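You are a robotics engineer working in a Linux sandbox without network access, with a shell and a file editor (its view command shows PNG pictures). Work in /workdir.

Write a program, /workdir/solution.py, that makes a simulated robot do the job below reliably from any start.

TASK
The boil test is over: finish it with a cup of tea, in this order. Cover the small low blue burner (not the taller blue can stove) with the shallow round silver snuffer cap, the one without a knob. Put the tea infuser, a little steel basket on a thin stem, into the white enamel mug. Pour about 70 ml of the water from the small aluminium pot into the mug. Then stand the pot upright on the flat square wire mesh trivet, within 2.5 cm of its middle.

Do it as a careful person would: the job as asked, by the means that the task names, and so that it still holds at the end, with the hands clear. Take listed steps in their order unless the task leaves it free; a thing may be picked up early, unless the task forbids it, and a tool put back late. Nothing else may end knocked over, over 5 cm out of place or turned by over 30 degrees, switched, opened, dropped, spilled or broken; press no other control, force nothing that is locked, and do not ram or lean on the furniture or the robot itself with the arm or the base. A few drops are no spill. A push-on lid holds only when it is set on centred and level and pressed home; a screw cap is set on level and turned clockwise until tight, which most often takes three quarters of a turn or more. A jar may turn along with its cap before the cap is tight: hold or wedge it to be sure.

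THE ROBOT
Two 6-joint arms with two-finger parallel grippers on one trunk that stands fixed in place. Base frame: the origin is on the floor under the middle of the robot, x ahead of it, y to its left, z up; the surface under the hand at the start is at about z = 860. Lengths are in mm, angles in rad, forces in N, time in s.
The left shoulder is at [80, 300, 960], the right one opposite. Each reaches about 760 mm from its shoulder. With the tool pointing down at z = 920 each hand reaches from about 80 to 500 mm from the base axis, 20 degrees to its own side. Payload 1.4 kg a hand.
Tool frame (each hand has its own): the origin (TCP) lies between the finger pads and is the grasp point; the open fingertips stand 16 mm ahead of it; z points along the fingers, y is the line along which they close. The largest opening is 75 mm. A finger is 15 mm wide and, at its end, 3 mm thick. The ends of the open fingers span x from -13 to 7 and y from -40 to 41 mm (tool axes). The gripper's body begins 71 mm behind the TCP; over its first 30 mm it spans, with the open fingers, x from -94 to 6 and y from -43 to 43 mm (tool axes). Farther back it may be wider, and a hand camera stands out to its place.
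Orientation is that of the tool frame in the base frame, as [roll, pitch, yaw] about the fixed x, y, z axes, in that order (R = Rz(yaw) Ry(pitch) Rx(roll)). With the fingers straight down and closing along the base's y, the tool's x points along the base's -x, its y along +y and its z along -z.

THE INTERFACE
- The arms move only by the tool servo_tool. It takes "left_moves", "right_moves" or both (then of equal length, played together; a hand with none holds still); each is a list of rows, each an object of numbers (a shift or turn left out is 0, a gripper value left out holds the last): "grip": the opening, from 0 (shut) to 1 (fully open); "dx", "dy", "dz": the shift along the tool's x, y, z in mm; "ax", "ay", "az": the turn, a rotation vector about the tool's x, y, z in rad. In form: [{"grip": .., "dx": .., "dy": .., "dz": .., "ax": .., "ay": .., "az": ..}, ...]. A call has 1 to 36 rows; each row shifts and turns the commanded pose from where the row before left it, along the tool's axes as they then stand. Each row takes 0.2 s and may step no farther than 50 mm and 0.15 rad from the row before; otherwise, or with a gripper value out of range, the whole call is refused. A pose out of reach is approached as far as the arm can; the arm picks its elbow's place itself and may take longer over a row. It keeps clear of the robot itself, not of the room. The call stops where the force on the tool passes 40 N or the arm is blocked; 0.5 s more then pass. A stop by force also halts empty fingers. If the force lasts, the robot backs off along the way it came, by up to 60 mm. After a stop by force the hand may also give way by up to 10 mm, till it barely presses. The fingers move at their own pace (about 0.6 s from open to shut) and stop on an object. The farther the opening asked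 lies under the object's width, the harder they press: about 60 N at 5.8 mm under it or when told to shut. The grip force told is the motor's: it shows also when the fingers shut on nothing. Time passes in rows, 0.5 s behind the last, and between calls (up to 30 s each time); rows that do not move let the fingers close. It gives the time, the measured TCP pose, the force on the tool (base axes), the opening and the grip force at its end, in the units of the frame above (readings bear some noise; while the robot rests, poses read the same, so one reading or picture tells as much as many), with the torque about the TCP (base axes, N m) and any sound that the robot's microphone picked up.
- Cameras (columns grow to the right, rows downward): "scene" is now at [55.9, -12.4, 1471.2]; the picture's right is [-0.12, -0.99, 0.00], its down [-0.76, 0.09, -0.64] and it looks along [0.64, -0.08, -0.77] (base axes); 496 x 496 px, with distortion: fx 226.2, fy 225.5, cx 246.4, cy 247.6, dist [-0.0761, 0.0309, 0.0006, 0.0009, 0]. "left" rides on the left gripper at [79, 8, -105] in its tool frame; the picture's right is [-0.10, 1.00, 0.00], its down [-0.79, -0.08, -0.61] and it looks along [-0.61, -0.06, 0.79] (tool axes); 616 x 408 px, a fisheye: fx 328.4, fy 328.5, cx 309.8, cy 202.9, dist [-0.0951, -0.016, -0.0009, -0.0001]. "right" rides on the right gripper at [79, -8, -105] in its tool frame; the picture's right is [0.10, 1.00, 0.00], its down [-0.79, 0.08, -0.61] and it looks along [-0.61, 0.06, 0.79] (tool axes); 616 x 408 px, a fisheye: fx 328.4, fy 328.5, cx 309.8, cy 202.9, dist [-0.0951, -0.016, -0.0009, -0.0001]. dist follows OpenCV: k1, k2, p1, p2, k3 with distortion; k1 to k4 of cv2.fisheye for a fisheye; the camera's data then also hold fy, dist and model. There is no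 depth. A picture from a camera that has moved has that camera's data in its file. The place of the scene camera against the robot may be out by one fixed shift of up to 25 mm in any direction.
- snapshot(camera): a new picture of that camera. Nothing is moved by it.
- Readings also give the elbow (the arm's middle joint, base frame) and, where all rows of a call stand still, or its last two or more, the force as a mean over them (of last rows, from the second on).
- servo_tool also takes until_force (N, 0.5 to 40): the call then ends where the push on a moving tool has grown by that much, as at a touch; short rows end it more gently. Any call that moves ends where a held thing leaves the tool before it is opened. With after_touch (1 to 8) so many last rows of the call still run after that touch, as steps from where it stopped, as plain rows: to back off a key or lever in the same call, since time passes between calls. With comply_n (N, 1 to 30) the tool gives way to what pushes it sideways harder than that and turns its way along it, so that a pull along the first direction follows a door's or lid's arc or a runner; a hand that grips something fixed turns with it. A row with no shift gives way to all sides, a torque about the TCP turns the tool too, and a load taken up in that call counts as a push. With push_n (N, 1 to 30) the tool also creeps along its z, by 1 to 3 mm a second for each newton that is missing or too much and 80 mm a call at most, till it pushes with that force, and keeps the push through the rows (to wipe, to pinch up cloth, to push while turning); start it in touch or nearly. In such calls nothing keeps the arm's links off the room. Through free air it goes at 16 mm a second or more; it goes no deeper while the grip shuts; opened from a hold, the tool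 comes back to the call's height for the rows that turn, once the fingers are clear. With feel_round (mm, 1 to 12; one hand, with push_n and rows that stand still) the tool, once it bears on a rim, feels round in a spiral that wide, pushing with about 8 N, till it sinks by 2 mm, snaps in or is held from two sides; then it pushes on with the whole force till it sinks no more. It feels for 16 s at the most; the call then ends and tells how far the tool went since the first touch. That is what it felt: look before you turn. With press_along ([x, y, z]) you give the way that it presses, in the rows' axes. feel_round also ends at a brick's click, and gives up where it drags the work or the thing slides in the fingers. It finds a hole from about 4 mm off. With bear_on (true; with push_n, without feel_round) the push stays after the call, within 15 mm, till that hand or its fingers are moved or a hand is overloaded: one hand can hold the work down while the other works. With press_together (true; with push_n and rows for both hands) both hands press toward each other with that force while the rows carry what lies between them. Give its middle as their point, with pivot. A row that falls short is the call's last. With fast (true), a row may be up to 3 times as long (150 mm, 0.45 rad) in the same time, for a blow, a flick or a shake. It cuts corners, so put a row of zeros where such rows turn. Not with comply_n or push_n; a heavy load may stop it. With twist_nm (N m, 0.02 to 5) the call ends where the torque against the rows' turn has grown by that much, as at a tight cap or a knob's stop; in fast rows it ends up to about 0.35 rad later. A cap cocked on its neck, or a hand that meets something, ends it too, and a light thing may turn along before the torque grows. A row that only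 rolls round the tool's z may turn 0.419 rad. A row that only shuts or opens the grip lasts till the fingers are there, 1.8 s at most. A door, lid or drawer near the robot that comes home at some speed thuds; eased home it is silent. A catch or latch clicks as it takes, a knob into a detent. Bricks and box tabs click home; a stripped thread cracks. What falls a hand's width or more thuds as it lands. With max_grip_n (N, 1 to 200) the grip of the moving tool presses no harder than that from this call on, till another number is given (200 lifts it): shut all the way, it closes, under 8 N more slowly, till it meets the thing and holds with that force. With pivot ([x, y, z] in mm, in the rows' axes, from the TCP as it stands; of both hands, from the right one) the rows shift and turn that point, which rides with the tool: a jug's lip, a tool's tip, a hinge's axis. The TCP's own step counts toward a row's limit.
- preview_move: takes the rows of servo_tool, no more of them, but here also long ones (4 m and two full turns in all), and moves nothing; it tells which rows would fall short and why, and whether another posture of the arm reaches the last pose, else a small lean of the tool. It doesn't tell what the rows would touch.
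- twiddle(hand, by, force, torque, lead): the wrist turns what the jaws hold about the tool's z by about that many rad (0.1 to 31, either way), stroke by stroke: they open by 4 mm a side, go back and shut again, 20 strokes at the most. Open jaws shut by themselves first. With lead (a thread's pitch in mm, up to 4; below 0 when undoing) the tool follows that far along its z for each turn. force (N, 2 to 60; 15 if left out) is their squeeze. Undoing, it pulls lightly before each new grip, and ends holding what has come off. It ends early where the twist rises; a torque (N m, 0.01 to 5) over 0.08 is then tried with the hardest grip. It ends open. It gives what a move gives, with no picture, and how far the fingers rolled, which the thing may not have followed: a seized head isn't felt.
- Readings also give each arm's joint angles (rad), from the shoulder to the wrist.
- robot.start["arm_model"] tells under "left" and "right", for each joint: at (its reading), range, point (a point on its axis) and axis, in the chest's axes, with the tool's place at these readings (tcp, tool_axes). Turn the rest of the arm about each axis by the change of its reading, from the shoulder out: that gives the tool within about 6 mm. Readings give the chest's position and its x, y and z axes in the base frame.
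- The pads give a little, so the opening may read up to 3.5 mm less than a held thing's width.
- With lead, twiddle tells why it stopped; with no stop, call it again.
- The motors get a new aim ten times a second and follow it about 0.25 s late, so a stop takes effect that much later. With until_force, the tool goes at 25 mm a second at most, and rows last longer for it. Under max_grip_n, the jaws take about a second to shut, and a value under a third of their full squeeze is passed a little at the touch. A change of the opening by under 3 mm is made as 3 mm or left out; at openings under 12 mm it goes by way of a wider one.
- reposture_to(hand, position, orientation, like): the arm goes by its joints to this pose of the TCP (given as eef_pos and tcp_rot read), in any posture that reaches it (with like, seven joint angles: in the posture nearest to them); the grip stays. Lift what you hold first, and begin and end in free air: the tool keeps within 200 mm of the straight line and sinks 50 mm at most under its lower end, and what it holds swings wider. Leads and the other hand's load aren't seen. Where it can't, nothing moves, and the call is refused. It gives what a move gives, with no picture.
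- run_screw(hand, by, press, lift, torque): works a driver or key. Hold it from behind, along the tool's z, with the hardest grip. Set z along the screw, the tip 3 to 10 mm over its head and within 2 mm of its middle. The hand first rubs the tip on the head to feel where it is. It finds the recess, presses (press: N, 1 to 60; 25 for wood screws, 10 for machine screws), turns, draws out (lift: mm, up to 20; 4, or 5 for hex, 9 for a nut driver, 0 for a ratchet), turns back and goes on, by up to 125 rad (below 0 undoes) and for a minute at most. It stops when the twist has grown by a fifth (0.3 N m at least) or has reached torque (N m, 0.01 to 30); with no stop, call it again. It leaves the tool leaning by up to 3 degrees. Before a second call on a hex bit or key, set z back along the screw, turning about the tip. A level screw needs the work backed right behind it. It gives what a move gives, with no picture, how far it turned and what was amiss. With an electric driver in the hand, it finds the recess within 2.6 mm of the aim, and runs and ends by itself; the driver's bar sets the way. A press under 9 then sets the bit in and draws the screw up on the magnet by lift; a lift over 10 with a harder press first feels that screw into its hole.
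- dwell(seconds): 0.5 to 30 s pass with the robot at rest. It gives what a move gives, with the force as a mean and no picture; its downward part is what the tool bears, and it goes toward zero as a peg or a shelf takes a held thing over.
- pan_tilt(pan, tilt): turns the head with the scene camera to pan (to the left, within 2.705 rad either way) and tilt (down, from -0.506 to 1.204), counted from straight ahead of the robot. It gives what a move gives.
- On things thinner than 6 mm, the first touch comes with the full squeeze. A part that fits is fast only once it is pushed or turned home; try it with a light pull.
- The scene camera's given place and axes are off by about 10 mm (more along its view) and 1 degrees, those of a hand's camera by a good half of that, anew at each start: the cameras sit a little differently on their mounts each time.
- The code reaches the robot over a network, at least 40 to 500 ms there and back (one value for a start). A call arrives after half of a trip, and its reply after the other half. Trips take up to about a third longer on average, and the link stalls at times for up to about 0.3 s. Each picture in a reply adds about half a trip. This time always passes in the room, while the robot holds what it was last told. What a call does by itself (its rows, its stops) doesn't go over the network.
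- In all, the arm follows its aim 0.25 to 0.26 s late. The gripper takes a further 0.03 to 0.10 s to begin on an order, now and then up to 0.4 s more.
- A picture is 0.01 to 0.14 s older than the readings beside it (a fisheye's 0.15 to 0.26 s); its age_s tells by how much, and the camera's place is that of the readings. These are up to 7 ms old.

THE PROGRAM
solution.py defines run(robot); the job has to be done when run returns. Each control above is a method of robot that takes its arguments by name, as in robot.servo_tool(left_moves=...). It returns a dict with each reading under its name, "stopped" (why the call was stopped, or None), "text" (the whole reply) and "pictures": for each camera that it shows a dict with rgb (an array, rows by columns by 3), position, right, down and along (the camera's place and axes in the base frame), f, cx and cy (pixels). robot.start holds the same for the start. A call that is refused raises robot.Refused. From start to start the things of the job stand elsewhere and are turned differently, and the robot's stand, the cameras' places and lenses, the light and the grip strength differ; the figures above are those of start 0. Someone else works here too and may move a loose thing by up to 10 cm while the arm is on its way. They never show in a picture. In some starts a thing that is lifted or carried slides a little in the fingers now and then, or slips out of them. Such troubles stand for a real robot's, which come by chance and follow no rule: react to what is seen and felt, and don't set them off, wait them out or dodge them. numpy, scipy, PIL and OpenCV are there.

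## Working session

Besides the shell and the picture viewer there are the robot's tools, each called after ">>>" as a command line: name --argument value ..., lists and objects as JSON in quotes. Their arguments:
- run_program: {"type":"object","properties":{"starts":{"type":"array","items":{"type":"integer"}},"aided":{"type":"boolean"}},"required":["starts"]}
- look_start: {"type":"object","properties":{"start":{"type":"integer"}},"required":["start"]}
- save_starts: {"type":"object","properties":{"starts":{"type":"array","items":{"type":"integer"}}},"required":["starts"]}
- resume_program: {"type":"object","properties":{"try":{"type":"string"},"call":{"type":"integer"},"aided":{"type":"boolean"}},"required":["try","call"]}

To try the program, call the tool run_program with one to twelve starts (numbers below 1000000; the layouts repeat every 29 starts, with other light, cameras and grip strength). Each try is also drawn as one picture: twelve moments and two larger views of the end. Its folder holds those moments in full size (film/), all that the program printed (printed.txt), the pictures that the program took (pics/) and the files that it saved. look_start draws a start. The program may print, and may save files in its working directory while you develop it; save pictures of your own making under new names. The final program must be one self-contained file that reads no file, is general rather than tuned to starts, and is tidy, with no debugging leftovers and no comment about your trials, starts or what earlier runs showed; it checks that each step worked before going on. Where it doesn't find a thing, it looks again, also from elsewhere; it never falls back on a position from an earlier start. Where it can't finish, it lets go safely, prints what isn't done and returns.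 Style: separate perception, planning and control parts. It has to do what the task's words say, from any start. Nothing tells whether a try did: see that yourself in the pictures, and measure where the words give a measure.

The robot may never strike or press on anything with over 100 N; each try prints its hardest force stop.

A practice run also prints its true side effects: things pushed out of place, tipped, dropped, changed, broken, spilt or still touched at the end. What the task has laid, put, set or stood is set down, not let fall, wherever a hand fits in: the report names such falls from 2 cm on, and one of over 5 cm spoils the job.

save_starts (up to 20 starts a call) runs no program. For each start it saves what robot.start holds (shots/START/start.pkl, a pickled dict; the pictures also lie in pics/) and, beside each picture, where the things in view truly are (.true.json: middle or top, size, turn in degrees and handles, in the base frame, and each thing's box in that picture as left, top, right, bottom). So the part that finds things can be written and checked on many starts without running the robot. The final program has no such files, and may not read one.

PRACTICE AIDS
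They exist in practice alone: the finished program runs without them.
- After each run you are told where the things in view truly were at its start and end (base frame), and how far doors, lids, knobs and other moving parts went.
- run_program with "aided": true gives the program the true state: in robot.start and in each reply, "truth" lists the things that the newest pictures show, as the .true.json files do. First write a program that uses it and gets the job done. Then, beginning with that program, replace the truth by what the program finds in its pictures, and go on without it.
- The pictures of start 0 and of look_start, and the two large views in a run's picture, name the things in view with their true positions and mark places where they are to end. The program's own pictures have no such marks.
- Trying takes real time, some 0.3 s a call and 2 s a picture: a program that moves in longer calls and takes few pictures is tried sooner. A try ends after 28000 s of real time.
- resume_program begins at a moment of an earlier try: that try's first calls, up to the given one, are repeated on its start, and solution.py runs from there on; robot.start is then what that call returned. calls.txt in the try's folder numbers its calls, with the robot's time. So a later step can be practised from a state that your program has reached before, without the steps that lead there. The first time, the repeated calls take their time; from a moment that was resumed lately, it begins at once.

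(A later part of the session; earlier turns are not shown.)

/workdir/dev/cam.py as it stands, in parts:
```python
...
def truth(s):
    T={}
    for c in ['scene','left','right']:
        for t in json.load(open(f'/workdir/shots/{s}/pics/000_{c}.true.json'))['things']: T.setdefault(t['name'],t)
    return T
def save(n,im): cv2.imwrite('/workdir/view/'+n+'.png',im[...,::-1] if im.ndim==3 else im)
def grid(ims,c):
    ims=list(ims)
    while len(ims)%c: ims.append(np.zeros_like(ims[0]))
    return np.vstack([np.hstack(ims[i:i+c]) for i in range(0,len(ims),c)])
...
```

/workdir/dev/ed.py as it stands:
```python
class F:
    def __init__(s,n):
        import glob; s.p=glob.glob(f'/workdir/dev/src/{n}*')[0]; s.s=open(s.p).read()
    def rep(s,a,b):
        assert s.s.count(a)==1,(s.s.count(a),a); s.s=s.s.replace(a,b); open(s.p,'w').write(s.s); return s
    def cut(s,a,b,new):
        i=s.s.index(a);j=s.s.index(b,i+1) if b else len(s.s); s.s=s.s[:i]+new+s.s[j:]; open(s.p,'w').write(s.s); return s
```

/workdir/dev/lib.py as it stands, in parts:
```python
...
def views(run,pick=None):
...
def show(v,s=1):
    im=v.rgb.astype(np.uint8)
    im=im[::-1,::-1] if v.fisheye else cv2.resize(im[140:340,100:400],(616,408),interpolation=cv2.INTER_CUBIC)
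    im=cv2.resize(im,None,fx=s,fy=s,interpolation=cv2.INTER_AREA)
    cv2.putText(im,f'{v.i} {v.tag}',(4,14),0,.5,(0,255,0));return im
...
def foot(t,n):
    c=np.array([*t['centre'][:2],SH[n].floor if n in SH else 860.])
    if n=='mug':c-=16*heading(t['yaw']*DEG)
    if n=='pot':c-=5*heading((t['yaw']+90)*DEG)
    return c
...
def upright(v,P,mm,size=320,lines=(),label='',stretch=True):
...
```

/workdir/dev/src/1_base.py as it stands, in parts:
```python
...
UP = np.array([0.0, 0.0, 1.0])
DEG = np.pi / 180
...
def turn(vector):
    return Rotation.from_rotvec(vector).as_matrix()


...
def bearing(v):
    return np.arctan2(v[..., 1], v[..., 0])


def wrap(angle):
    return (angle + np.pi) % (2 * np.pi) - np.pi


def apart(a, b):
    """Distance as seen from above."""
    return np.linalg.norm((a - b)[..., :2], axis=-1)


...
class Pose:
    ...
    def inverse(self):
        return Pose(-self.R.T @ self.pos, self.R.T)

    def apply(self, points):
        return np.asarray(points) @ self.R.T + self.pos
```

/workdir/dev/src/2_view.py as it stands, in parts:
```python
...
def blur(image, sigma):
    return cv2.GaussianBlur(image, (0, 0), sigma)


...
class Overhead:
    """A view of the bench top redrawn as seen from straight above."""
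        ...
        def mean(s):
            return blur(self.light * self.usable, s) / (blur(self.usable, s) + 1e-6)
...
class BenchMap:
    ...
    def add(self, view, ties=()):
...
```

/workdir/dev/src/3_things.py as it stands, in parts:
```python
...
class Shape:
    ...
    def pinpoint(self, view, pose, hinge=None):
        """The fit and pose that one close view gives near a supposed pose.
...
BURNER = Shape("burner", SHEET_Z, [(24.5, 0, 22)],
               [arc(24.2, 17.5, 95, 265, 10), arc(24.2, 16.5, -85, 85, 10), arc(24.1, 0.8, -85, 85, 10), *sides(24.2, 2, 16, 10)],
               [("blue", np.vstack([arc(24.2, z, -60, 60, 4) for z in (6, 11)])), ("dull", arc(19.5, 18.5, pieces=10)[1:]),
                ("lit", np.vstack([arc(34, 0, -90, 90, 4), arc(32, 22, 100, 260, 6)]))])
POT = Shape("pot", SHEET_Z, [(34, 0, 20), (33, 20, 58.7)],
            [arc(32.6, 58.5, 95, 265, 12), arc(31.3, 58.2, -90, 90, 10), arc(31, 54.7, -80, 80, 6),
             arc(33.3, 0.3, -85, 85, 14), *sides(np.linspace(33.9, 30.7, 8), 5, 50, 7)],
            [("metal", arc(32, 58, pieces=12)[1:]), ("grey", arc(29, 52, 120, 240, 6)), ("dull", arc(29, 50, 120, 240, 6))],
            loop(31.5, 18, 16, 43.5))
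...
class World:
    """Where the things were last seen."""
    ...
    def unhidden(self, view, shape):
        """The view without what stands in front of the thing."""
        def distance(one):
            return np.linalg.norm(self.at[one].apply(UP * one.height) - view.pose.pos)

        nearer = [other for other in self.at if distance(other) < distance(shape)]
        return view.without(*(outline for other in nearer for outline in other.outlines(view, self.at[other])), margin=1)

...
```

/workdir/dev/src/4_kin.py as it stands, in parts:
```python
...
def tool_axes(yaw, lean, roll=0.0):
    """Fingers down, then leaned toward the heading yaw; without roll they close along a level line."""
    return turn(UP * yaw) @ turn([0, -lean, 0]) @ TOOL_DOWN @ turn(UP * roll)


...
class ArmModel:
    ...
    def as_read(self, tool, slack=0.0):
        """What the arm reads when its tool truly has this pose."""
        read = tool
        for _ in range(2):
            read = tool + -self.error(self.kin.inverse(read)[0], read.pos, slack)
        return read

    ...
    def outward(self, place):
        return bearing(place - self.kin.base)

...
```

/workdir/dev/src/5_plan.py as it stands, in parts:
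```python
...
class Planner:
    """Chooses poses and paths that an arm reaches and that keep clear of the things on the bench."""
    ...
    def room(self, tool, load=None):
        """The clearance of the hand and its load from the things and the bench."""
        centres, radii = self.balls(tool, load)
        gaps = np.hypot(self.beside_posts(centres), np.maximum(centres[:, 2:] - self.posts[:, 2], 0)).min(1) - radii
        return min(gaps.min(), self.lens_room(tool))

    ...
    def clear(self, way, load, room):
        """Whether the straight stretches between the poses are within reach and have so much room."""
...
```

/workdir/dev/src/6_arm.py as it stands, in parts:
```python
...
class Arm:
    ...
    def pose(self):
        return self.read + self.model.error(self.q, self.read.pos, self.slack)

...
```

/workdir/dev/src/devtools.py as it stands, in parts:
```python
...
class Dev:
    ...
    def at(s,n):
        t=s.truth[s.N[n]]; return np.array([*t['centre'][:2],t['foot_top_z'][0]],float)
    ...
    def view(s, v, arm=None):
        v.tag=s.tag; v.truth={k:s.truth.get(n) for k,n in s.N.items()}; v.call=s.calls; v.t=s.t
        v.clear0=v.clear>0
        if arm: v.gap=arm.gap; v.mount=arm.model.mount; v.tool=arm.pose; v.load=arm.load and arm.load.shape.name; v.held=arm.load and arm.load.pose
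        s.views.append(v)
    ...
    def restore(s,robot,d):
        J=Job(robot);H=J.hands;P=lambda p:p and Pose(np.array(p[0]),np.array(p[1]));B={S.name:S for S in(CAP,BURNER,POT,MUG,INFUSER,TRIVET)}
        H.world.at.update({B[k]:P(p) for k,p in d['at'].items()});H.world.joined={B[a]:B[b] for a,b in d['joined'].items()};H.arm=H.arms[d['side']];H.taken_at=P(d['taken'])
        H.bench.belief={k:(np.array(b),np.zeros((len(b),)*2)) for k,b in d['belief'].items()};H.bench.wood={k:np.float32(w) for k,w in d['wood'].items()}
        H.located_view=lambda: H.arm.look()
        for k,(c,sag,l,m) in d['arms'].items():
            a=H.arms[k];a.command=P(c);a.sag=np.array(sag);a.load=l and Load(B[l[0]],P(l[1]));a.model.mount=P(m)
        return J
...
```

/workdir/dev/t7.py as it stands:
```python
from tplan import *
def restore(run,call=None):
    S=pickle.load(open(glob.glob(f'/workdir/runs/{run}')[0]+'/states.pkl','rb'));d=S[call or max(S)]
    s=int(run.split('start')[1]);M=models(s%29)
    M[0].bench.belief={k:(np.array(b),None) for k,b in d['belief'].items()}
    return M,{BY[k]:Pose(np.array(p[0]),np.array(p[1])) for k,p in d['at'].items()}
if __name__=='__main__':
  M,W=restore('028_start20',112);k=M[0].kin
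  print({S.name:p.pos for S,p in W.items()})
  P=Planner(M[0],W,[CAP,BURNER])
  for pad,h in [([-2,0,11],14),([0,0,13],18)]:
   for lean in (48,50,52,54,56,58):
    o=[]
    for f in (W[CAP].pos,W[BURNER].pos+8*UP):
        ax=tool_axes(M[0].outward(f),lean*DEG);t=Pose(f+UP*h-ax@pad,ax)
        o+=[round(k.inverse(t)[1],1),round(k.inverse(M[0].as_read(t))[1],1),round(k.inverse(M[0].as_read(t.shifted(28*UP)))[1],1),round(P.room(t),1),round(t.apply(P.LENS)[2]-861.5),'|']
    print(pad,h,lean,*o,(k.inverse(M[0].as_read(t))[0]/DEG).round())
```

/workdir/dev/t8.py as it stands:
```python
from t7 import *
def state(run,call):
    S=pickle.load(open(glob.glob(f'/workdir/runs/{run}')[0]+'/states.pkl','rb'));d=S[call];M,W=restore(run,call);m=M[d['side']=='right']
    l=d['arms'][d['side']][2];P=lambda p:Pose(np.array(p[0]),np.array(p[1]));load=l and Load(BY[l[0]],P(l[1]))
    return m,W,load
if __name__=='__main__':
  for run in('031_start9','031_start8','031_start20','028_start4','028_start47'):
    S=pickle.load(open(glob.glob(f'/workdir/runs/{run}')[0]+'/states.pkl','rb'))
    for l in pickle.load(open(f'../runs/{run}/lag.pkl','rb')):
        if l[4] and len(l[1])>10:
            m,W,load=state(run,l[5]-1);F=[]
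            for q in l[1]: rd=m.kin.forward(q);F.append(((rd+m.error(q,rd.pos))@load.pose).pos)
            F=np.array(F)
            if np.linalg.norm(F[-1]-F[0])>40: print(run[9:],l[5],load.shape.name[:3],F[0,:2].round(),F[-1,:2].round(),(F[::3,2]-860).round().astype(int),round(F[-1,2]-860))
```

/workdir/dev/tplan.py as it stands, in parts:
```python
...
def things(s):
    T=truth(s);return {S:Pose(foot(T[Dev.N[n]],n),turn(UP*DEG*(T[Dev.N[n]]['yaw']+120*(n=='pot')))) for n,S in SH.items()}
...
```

```bash
cd /workdir/dev; cat > t14.py <<'E'
from t8 import *
V=views('034_start20',lambda i,d:i in(19,30,37))
ims=[]
for v in V:
    m,W,load=state('034_start20',v.call-1);w=World();w.at=W
    u=w.unhidden(v,BURNER);print(v.i,u.clear.mean(),{S.name:round(float(v.pose.inverse().apply(p.pos)[2])) for S,p in W.items()})
    ims.append(show(v,.7))
save('a',grid(ims,3))
T=truth(10)
for k,t in T.items(): print(k,t['centre'],t.get('size'),t.get('yaw'),t.get('foot_top_z'))
E
python3 t14.py
```

```text
19 0.16915345 {'mug': 128, 'pot': 189, 'burner': 143, 'snuffer cap': 147, 'infuser': -96, 'trivet': 21}
30 0.050631046 {'mug': 120, 'pot': 181, 'burner': 134, 'snuffer cap': 141, 'infuser': -104, 'trivet': 13}
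37 0.5944463 {'mug': 129, 'pot': 191, 'burner': 143, 'snuffer cap': 147, 'infuser': -96, 'trivet': 23}
silver snuffer cap [625.0, 161.0, 871.0] [65.0, 64.0, 19.0] 47.0 [862.0, 881.0]
small blue burner [647.0, 68.0, 873.0] [49.0, 49.0, 22.0] 74.0 [862.0, 884.0]
steel tea infuser [558.0, 241.0, 912.0] [29.0, 29.0, 105.0] 31.0 [860.0, 965.0]
enamel mug [495.0, -218.0, 900.0] [118.0, 86.0, 80.0] 172.0 [860.0, 940.0]
aluminium pot [615.0, -22.0, 891.0] [68.0, 78.0, 59.0] 77.0 [862.0, 920.0]Traceback (most recent call last):
  File "/workdir/dev/t14.py", line 10, in <module>
    for k,t in T.items(): print(k,t['centre'],t.get('size'),t.get('yaw'),t.get('foot_top_z'))
                                  ~^^^^^^^^^^
KeyError: 'centre'
```

View /workdir/view/a.png

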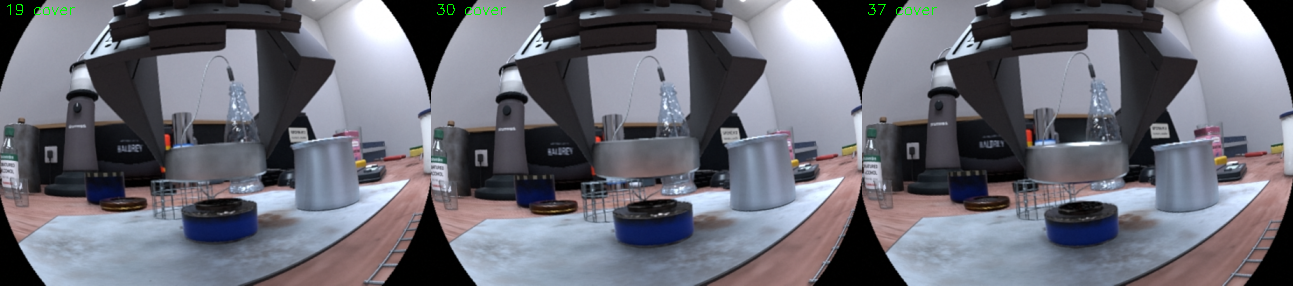

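```bash
cd /workdir/dev; python3 - <<'E'
from ed import F
F(3).rep("""        nearer = [other for other in self.at if distance(other) < distance(shape)]
""","""        nearer = [other for other, pose in self.at.items()
                  if distance(other) < distance(shape) and (pose.pos - view.pose.pos) @ view.pose.z > 0]
""")
E
cat > t14.py <<'E'
from t8 import *
V=views('034_start20',lambda i,d:i in(19,30,37))
for v in V:
    m,W,load=state('034_start20',v.call-1);w=World();w.at=W
    u=w.unhidden(v,BURNER);print(v.i,u.clear.mean(),BURNER.pinpoint(u,W[BURNER])[0])
T=truth(10)
for k,t in T.items():
    if 'centre' in t and abs(t['centre'][1])<420: print(k,t['centre'],t.get('size'),t.get('yaw'),t.get('foot_top_z'))
for s in range(29):
    W=things(s);print(s,*[f"{S.name[:3]}{p.pos[:2].round().astype(int)}" for S,p in W.items()],round(apart(W[POT].pos,np.array([80,-300,0]))))
E
python3 t14.py
```

```text
19 0.6669969 0.8042089453220549
30 0.6656123 0.8111730644528111
37 0.66369843 0.84401981026205
silver snuffer cap [625.0, 161.0, 871.0] [65.0, 64.0, 19.0] 47.0 [862.0, 881.0]
small blue burner [647.0, 68.0, 873.0] [49.0, 49.0, 22.0] 74.0 [862.0, 884.0]
steel tea infuser [558.0, 241.0, 912.0] [29.0, 29.0, 105.0] 31.0 [860.0, 965.0]
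enamel mug [495.0, -218.0, 900.0] [118.0, 86.0, 80.0] 172.0 [860.0, 940.0]
aluminium pot [615.0, -22.0, 891.0] [68.0, 78.0, 59.0] 77.0 [862.0, 920.0]
square mesh trivet [495.0, 30.0, 861.0] [80.0, 80.0, 2.0] -90.0 [860.0, 862.0]
aluminium pot lid [745.0, 405.0, 870.0] [67.0, 67.0, 21.0] -90.0 [860.0, 881.0]
scale power button [669.0, -182.0, 876.0] None None None
aluminium heat sheet [694.0, 30.0, 861.0] [371.0, 238.0, 2.0] -90.0 [860.0, 862.0]
scale tare button [693.0, -265.0, 876.0] None None None
0 snu[626  78] bur[604 -21] pot[ 653 -146] mug[ 501 -334] inf[535 124] tri[495 -70] 594
1 snu[622 147] bur[626   8] pot[762 -48] mug[ 563 -257] inf[540 152] tri[495  30] 727
2 snu[693 229] bur[656 140] pot[659 -12] mug[ 528 -179] inf[499 216] tri[495  80] 647
3 snu[668 132] bur[600 -40] pot[716 -98] mug[ 435 -192] inf[423  55] tri[495 -20] 667
4 snu[626 174] bur[628  45] pot[719 -61] mug[ 445 -145] inf[382 184] tri[495  30] 682
5 snu[625 105] bur[646  13] pot[671 -96] mug[ 399 -275] inf[358 122] tri[495 -20] 625
6 snu[648  71] bur[629 -50] pot[ 618 -145] mug[ 387 -278] inf[418 114] tri[495 -70] 560
7 snu[655 129] bur[599 -30] pot[ 708 -103] mug[ 491 -186] inf[364 151] tri[495 -20] 658
8 snu[644  91] bur[610  -7] pot[759 -98] mug[ 437 -228] inf[493 218] tri[495 -20] 708
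9 snu[638 127] bur[631  14] pot[763 -80] mug[ 390 -213] inf[496 120] tri[495 -20] 718
10 snu[625 161] bur[647  68] pot[620 -23] mug[ 511 -220] inf[558 241] tri[495  30] 607
11 snu[683 219] bur[700 145] pot[736  55] mug[556 -39] inf[426 180] tri[545 130] 746
12 snu[718 174] bur[677  38] pot[683 -67] mug[ 514 -239] inf[605   0] tri[545  30] 646
13 snu[627  94] bur[650  -5] pot[ 650 -107] mug[ 539 -296] inf[467  88] tri[495 -20] 602
14 snu[605 100] bur[606  -8] pot[678 -88] mug[ 374 -206] inf[482  40] tri[495 -20] 634
15 snu[611 130] bur[608  26] pot[680 -89] mug[ 433 -183] inf[439 204] tri[495 -20] 636
16 snu[649 166] bur[615  61] pot[708 -57] mug[ 382 -203] inf[549 176] tri[495  30] 674
17 snu[632 180] bur[619  71] pot[732   7] mug[ 451 -180] inf[484 238] tri[495  80] 720
18 snu[722 185] bur[673  79] pot[666 -28] mug[ 544 -243] inf[602 106] tri[545  30] 646
19 snu[624 100] bur[621 -18] pot[ 718 -110] mug[ 448 -298] inf[514 172] tri[495 -20] 666
20 snu[710 168] bur[696  71] pot[697 -42] mug[ 564 -198] inf[473 160] tri[545  30] 669
21 snu[608 112] bur[647  26] pot[ 713 -108] mug[ 476 -270] inf[441 216] tri[495 -20] 662
22 snu[654 182] bur[642  92] pot[667 -59] mug[418 -93] inf[481 157] tri[495  30] 635
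23 snu[607 115] bur[650  -5] pot[ 653 -103] mug[ 462 -249] inf[418 184] tri[495 -20] 606
24 snu[699 121] bur[654  29] pot[634 -89] mug[ 448 -106] inf[533 168] tri[495 -20] 593
25 snu[680 168] bur[687  82] pot[699 -59] mug[ 542 -263] inf[485 232] tri[545  30] 664
26 snu[723 130] bur[632   7] pot[650 -96] mug[ 496 -261] inf[379 132] tri[495 -20] 605
27 snu[617 129] bur[650  45] pot[664 -48] mug[ 397 -210] inf[375  66] tri[495  30] 636
28 snu[632   8] bur[ 610 -105] pot[ 729 -146] mug[ 460 -264] inf[446   8] tri[495 -70] 667
```

```bash
cd /workdir/dev; cat > t15.py <<'E'
from t8 import *
M,W=restore('034_start1',185)
print({S.name:p.pos for S,p in W.items()}, bearing(W[POT].R[:,0])/DEG)
for m in M:
  k=m.kin;P=Planner(m,W,[POT]);print(m.side,(m.bench.belief[m.side][0][:6]/DEG).round(1),'out',m.outward(W[POT].pos)/DEG)
  for pad,h in [([-1,0,3],43),([-2,0,7],45),([0,0,11],59)]:
   o=[]
   for lean in range(52,76,2):
        f=W[POT].pos
        ax=tool_axes(m.outward(f),lean*DEG);t=Pose(f+UP*h-ax@pad,ax)
        o.append(f"{lean}:{k.inverse(m.as_read(t))[1]:.0f}/{P.room(t):.0f}")
   print(pad,h,*o)
E
python3 t15.py; grep belief ../runs/034_start1/log.txt ../runs/031_start1/log.txt; grep -n "water" ../runs/034_start1/log.txt
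```

```text
{'mug': array([ 561.5, -257.5,  860. ]), 'pot': array([765.5, -50. , 861.5]), 'burner': array([623.02,   6.95, 861.5 ]), 'snuffer cap': array([628.89,   6.46, 869.5 ]), 'infuser': array([ 552. , -258.5,  863.5]), 'trivet': array([498. ,  29.5, 860. ])} -159.0
left [-0.6  0.5  0.1  3.9 -1.2 -1.6] out -26.39585520489079
[-1, 0, 3] 43 52:-87/7 54:-80/2 56:-72/-3 58:-65/-8 60:-58/-13 62:-52/-14 64:-45/-14 66:-39/-14 68:-34/-14 70:-28/-23 72:-23/-34 74:-18/-45
[-2, 0, 7] 45 52:-84/10 54:-77/5 56:-69/0 58:-62/-5 60:-55/-10 62:-48/-14 64:-42/-14 66:-36/-14 68:-30/-14 70:-24/-17 72:-19/-29 74:-14/-40
[0, 0, 11] 59 52:-87/28 54:-79/23 56:-71/18 58:-64/13 60:-56/8 62:-49/2 64:-43/-3 66:-36/-8 68:-30/-13 70:-24/-14 72:-18/-14 74:-13/-14
right [-0.5 -0.1 -0.1 -1.3 -0.8 -1.4] out 19.507560509544263
[-1, 0, 3] 43 52:-68/54 54:-61/53 56:-53/52 58:-46/46 60:-39/34 62:-33/23 64:-26/11 66:-20/-0 68:-15/-12 70:-9/-23 72:-4/-34 74:1/-45
[-2, 0, 7] 45 52:-65/57 54:-58/55 56:-50/54 58:-43/53 60:-36/42 62:-29/30 64:-23/18 66:-17/6 68:-11/-5 70:-5/-17 72:-0/-29 74:5/-40
[0, 0, 11] 59 52:-68/65 54:-60/63 56:-52/60 58:-45/58 60:-37/57 62:-30/55 64:-24/54 66:-17/50 68:-11/38 70:-5/26 72:1/14 74:6/3
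../runs/034_start1/log.txt:belief left [-0.45  0.31 -0.01  4.19 -1.09 -1.42  0.04 -0.01  0.2  -0.   -0.08 -0.    0.01 -0.03  0.02  0.    0.39 -0.49 -0.04]
../runs/034_start1/log.txt:belief right [-0.35 -0.2  -0.12 -1.37 -0.54 -1.35  0.03  0.    0.06 -0.01 -0.05 -0.02  0.02 -0.01  0.02 -0.01 -0.07 -0.39  0.02]
../runs/031_start1/log.txt:belief left [-0.4   0.62 -0.05  3.84 -1.14 -1.32  0.04 -0.01  0.3  -0.01 -0.12  0.06  0.02 -0.02  0.01  0.    0.33 -0.58 -0.01]
../runs/031_start1/log.txt:belief right [-0.38 -0.24 -0.06 -1.41 -0.52 -1.29  0.04  0.    0.04 -0.01 -0.05  0.01  0.01 -0.01  0.01 -0.02 -0.06 -0.38  0.  ]
91:== pour the water and stand the pot on the trivet 170 350.1
97:  water 3 [95. 87. 95.] handle -279 pot [757.0, -48.0, 891.0] yaw 93.0 tilt 0 z [862.0, 920.0]
100:Not done: pour the water and stand the pot on the trivet (the pot can't be taken to its place)
```

```bash
cd /workdir/dev; cat > t16.py <<'E'
from t8 import *
print([ (s,round(wrap(bearing(things(s)[POT].R[:,0])-bearing(np.array([80,-300,0])-things(s)[POT].pos))/DEG)) for s in range(29)])
ims=[]
for run,idx in(('034_start10',(30,31)),('034_start12',(27,28)),('034_start20',(51,52)),('031_start9',(33,34))):
  for v in views(run,lambda i,d:i in idx):
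    t=v.truth['pot'];f=foot(t,'pot');f[2]=t['foot_top_z'][0]
    fit,p=POT.pinpoint(v,Pose(f,turn(UP*DEG*(t['yaw']+120))))
    ims.append(upright(v,p.apply(UP*30),62,380,[p.apply([[r,0,h] for r,h in POT.handle])],f'{run} {v.i} {fit:.2f}'))
save('a',grid(ims,4))
E
python3 t16.py
```

```text
[(0, 125), (1, 13), (2, -169), (3, 71), (4, -98), (5, -30), (6, 143), (7, 53), (8, -57), (9, 100), (10, -10), (11, 71), (12, 8), (13, 21), (14, -168), (15, 158), (16, -25), (17, -11), (18, 150), (19, -177), (20, 95), (21, -76), (22, -105), (23, -31), (24, 70), (25, 11), (26, -168), (27, 139), (28, 80)]
```

View /workdir/view/a.png

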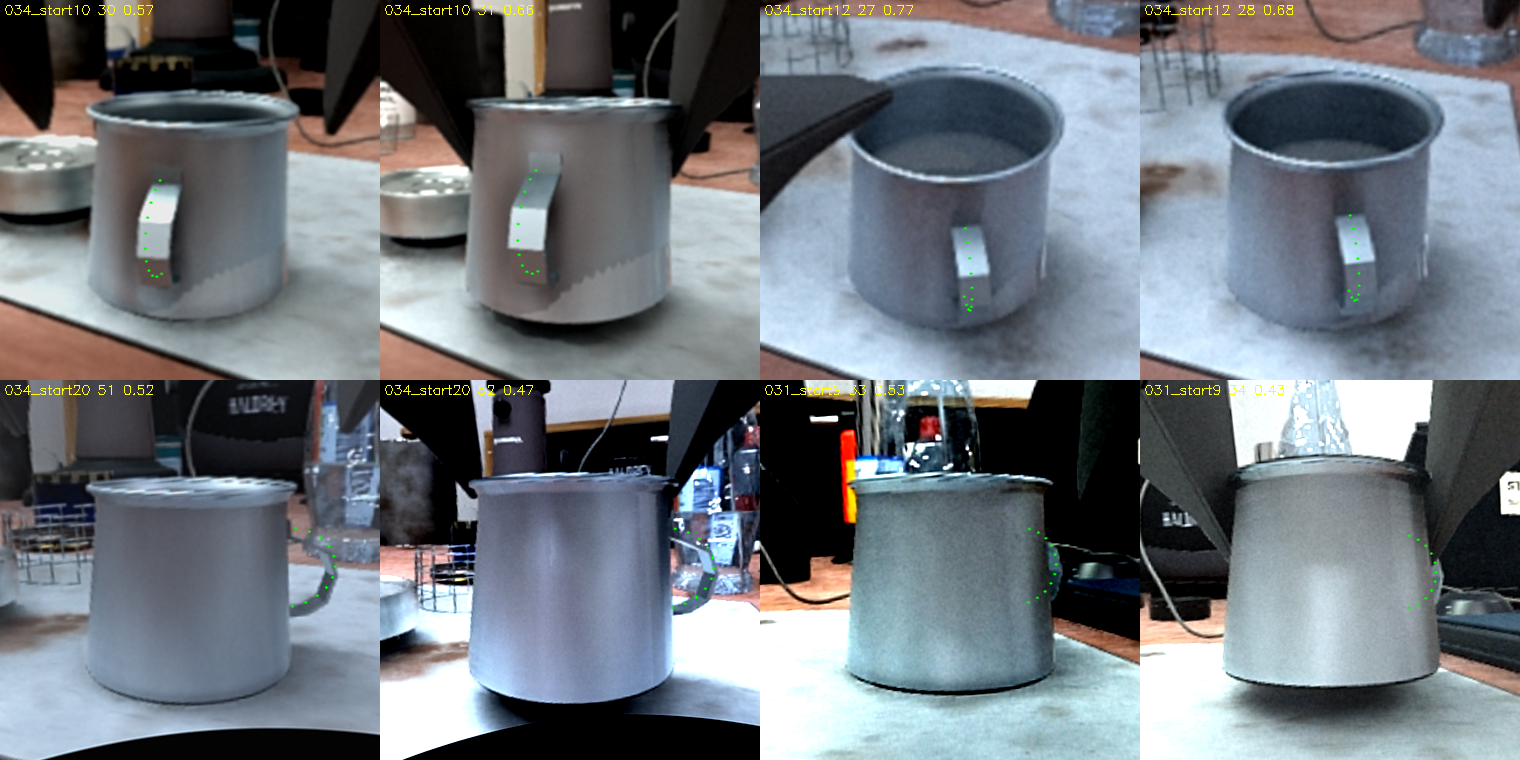

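```bash
cd /workdir/dev; cat > t17.py <<'E'
from t8 import *
for d in sorted(glob.glob('../runs/0[23]*/views.pkl')):
    D=pickle.load(open(d,'rb'));last={};o=[];held=set()
    for i,v in enumerate(D):
        if v.get('load'): held.add(v['load'].split()[-1])
        for n,t in (v.get('truth') or {}).items():
            if not t: continue
            c=np.array(t['centre'])
            if n in last and n not in held and apart(c,last[n])>8: o.append(f"{n} v{i} c{v['call']} {v['tag']} load={v.get('load')} {(c-last[n])[:2]}")
            last[n]=c
    if o: print(d[8:-10],len(D),*o)
ims=[]
for run in('034_start1','034_start10','034_start12','034_start20'):
    V=views(run,lambda i,d:i<11);T=[Overhead(v) for v in V]
    n=sum(t.usable for t in T);f=sum(t.flat.astype(np.float32) for t in T)
    a=np.max([blur(t.flat.astype(np.float32),3) for t in T],0)
    ims.append(np.dstack([(a[::-1,::-1]*255).astype(np.uint8)]*3))
save('a',grid(ims,2))
E
python3 t17.py
```

```text
031_start1 19 cap v13 c79 cover load=None [-13.   3.]
```

View /workdir/view/a.png

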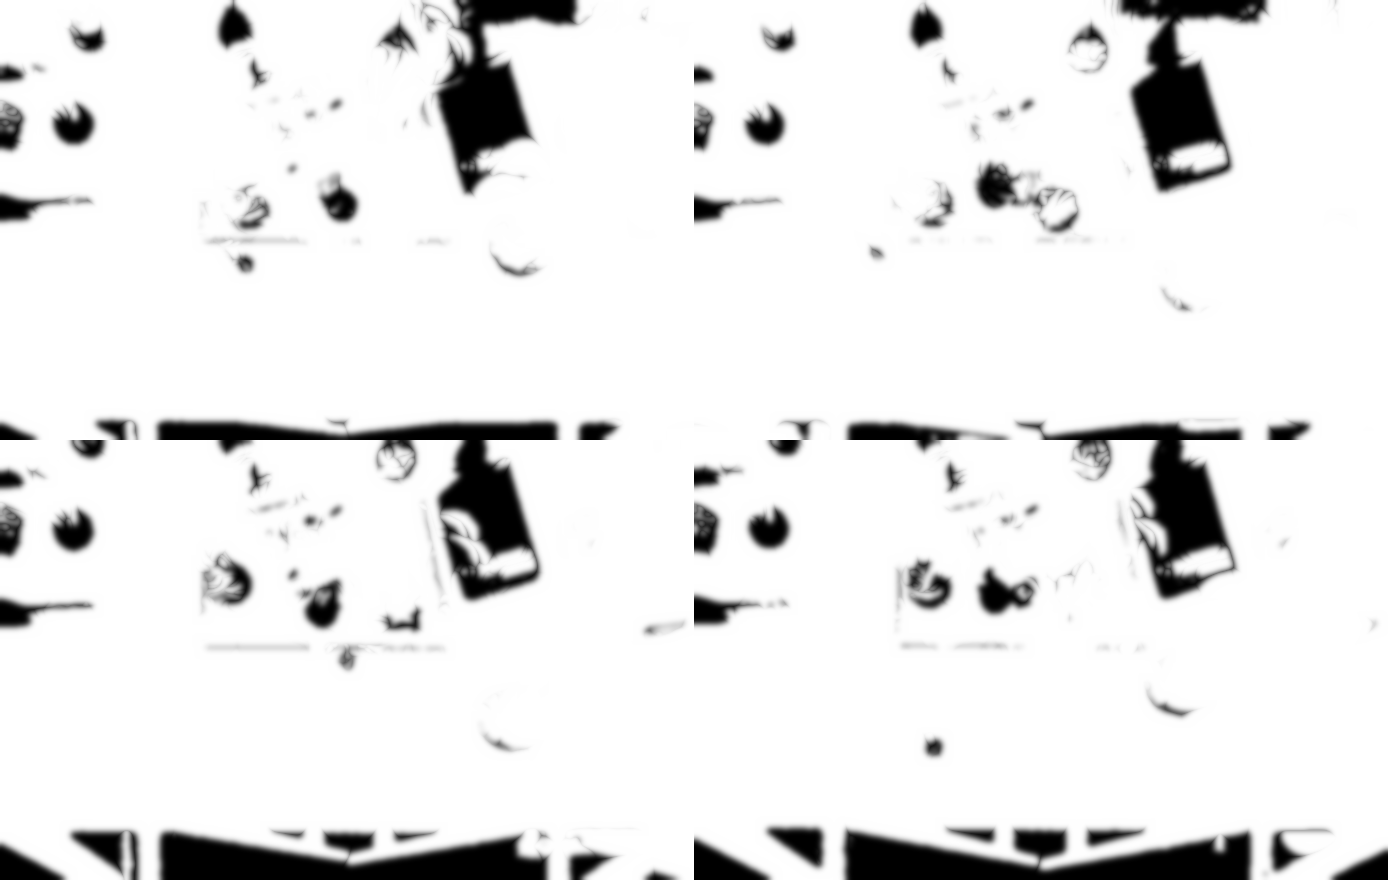

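```bash
cd /workdir/dev; cat > t17.py <<'E'
from t8 import *
for d in sorted(glob.glob('../runs/0*/views.pkl')):
    D=pickle.load(open(d,'rb'));s=int(d.split('start')[1].split('/')[0]);T=truth(s%29);o=[]
    if not D: continue
    for n,t in (D[min(10,len(D)-1)].get('truth') or {}).items():
        if t and apart(np.array(t['centre']),np.array(T[Dev.N[n]]['centre']))>8: o.append(f"{n}{(np.array(t['centre'])-T[Dev.N[n]]['centre'])[:2]}")
    print(d[8:-10].replace('_start','/'),*o,end='; ')
ims=[]
for run in('034_start1','034_start10','034_start12','034_start20'):
    V=views(run,lambda i,d:i<11);T=[Overhead(v) for v in V]
    n=sum(t.usable for t in T);f=sum(t.flat.astype(np.float32) for t in T)
    a=blur((f+.5)/(n+1),4)
    im=np.dstack([(a[::-1,::-1]*255).astype(np.uint8)]*3);im[a[::-1,::-1]<.4,0]=255
    ims.append(im)
save('a',grid(ims,2))
E
python3 t17.py
```

```text
006/0; 007/4; 008/14; 009/14; 010/5; 012/5; 014/5; 015/5; 018/34; 018/5; 019/1; 019/11; 019/34; 022/11; 022/17; 022/25; 023/25 cap[  6. -85.] infuser[  45. -499.] pot[-175. -178.]; 024/25 cap[  6. -85.] infuser[  45. -499.] pot[-305.  -72.]; 025/25 cap[  6. -85.] infuser[  45. -499.] pot[-154.   88.]; 026/25 cap[  6. -85.] infuser[  45. -499.] pot[-151.   86.]; 027/25 cap[  6. -85.] infuser[  45. -499.] pot[-151.   87.]; 028/20; 028/4; 028/47; 029/4 cap[   3. -130.] infuser[  53. -337.] pot[-217.   93.]; 030/4 cap[   3. -130.] infuser[  53. -337.] pot[-219.   92.]; 031/1; 031/20; 031/8; 031/9; 032/10; 032/16; 032/22; 032/8; 033/15; 033/7; 034/1; 034/10; 034/12; 034/20; 
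```

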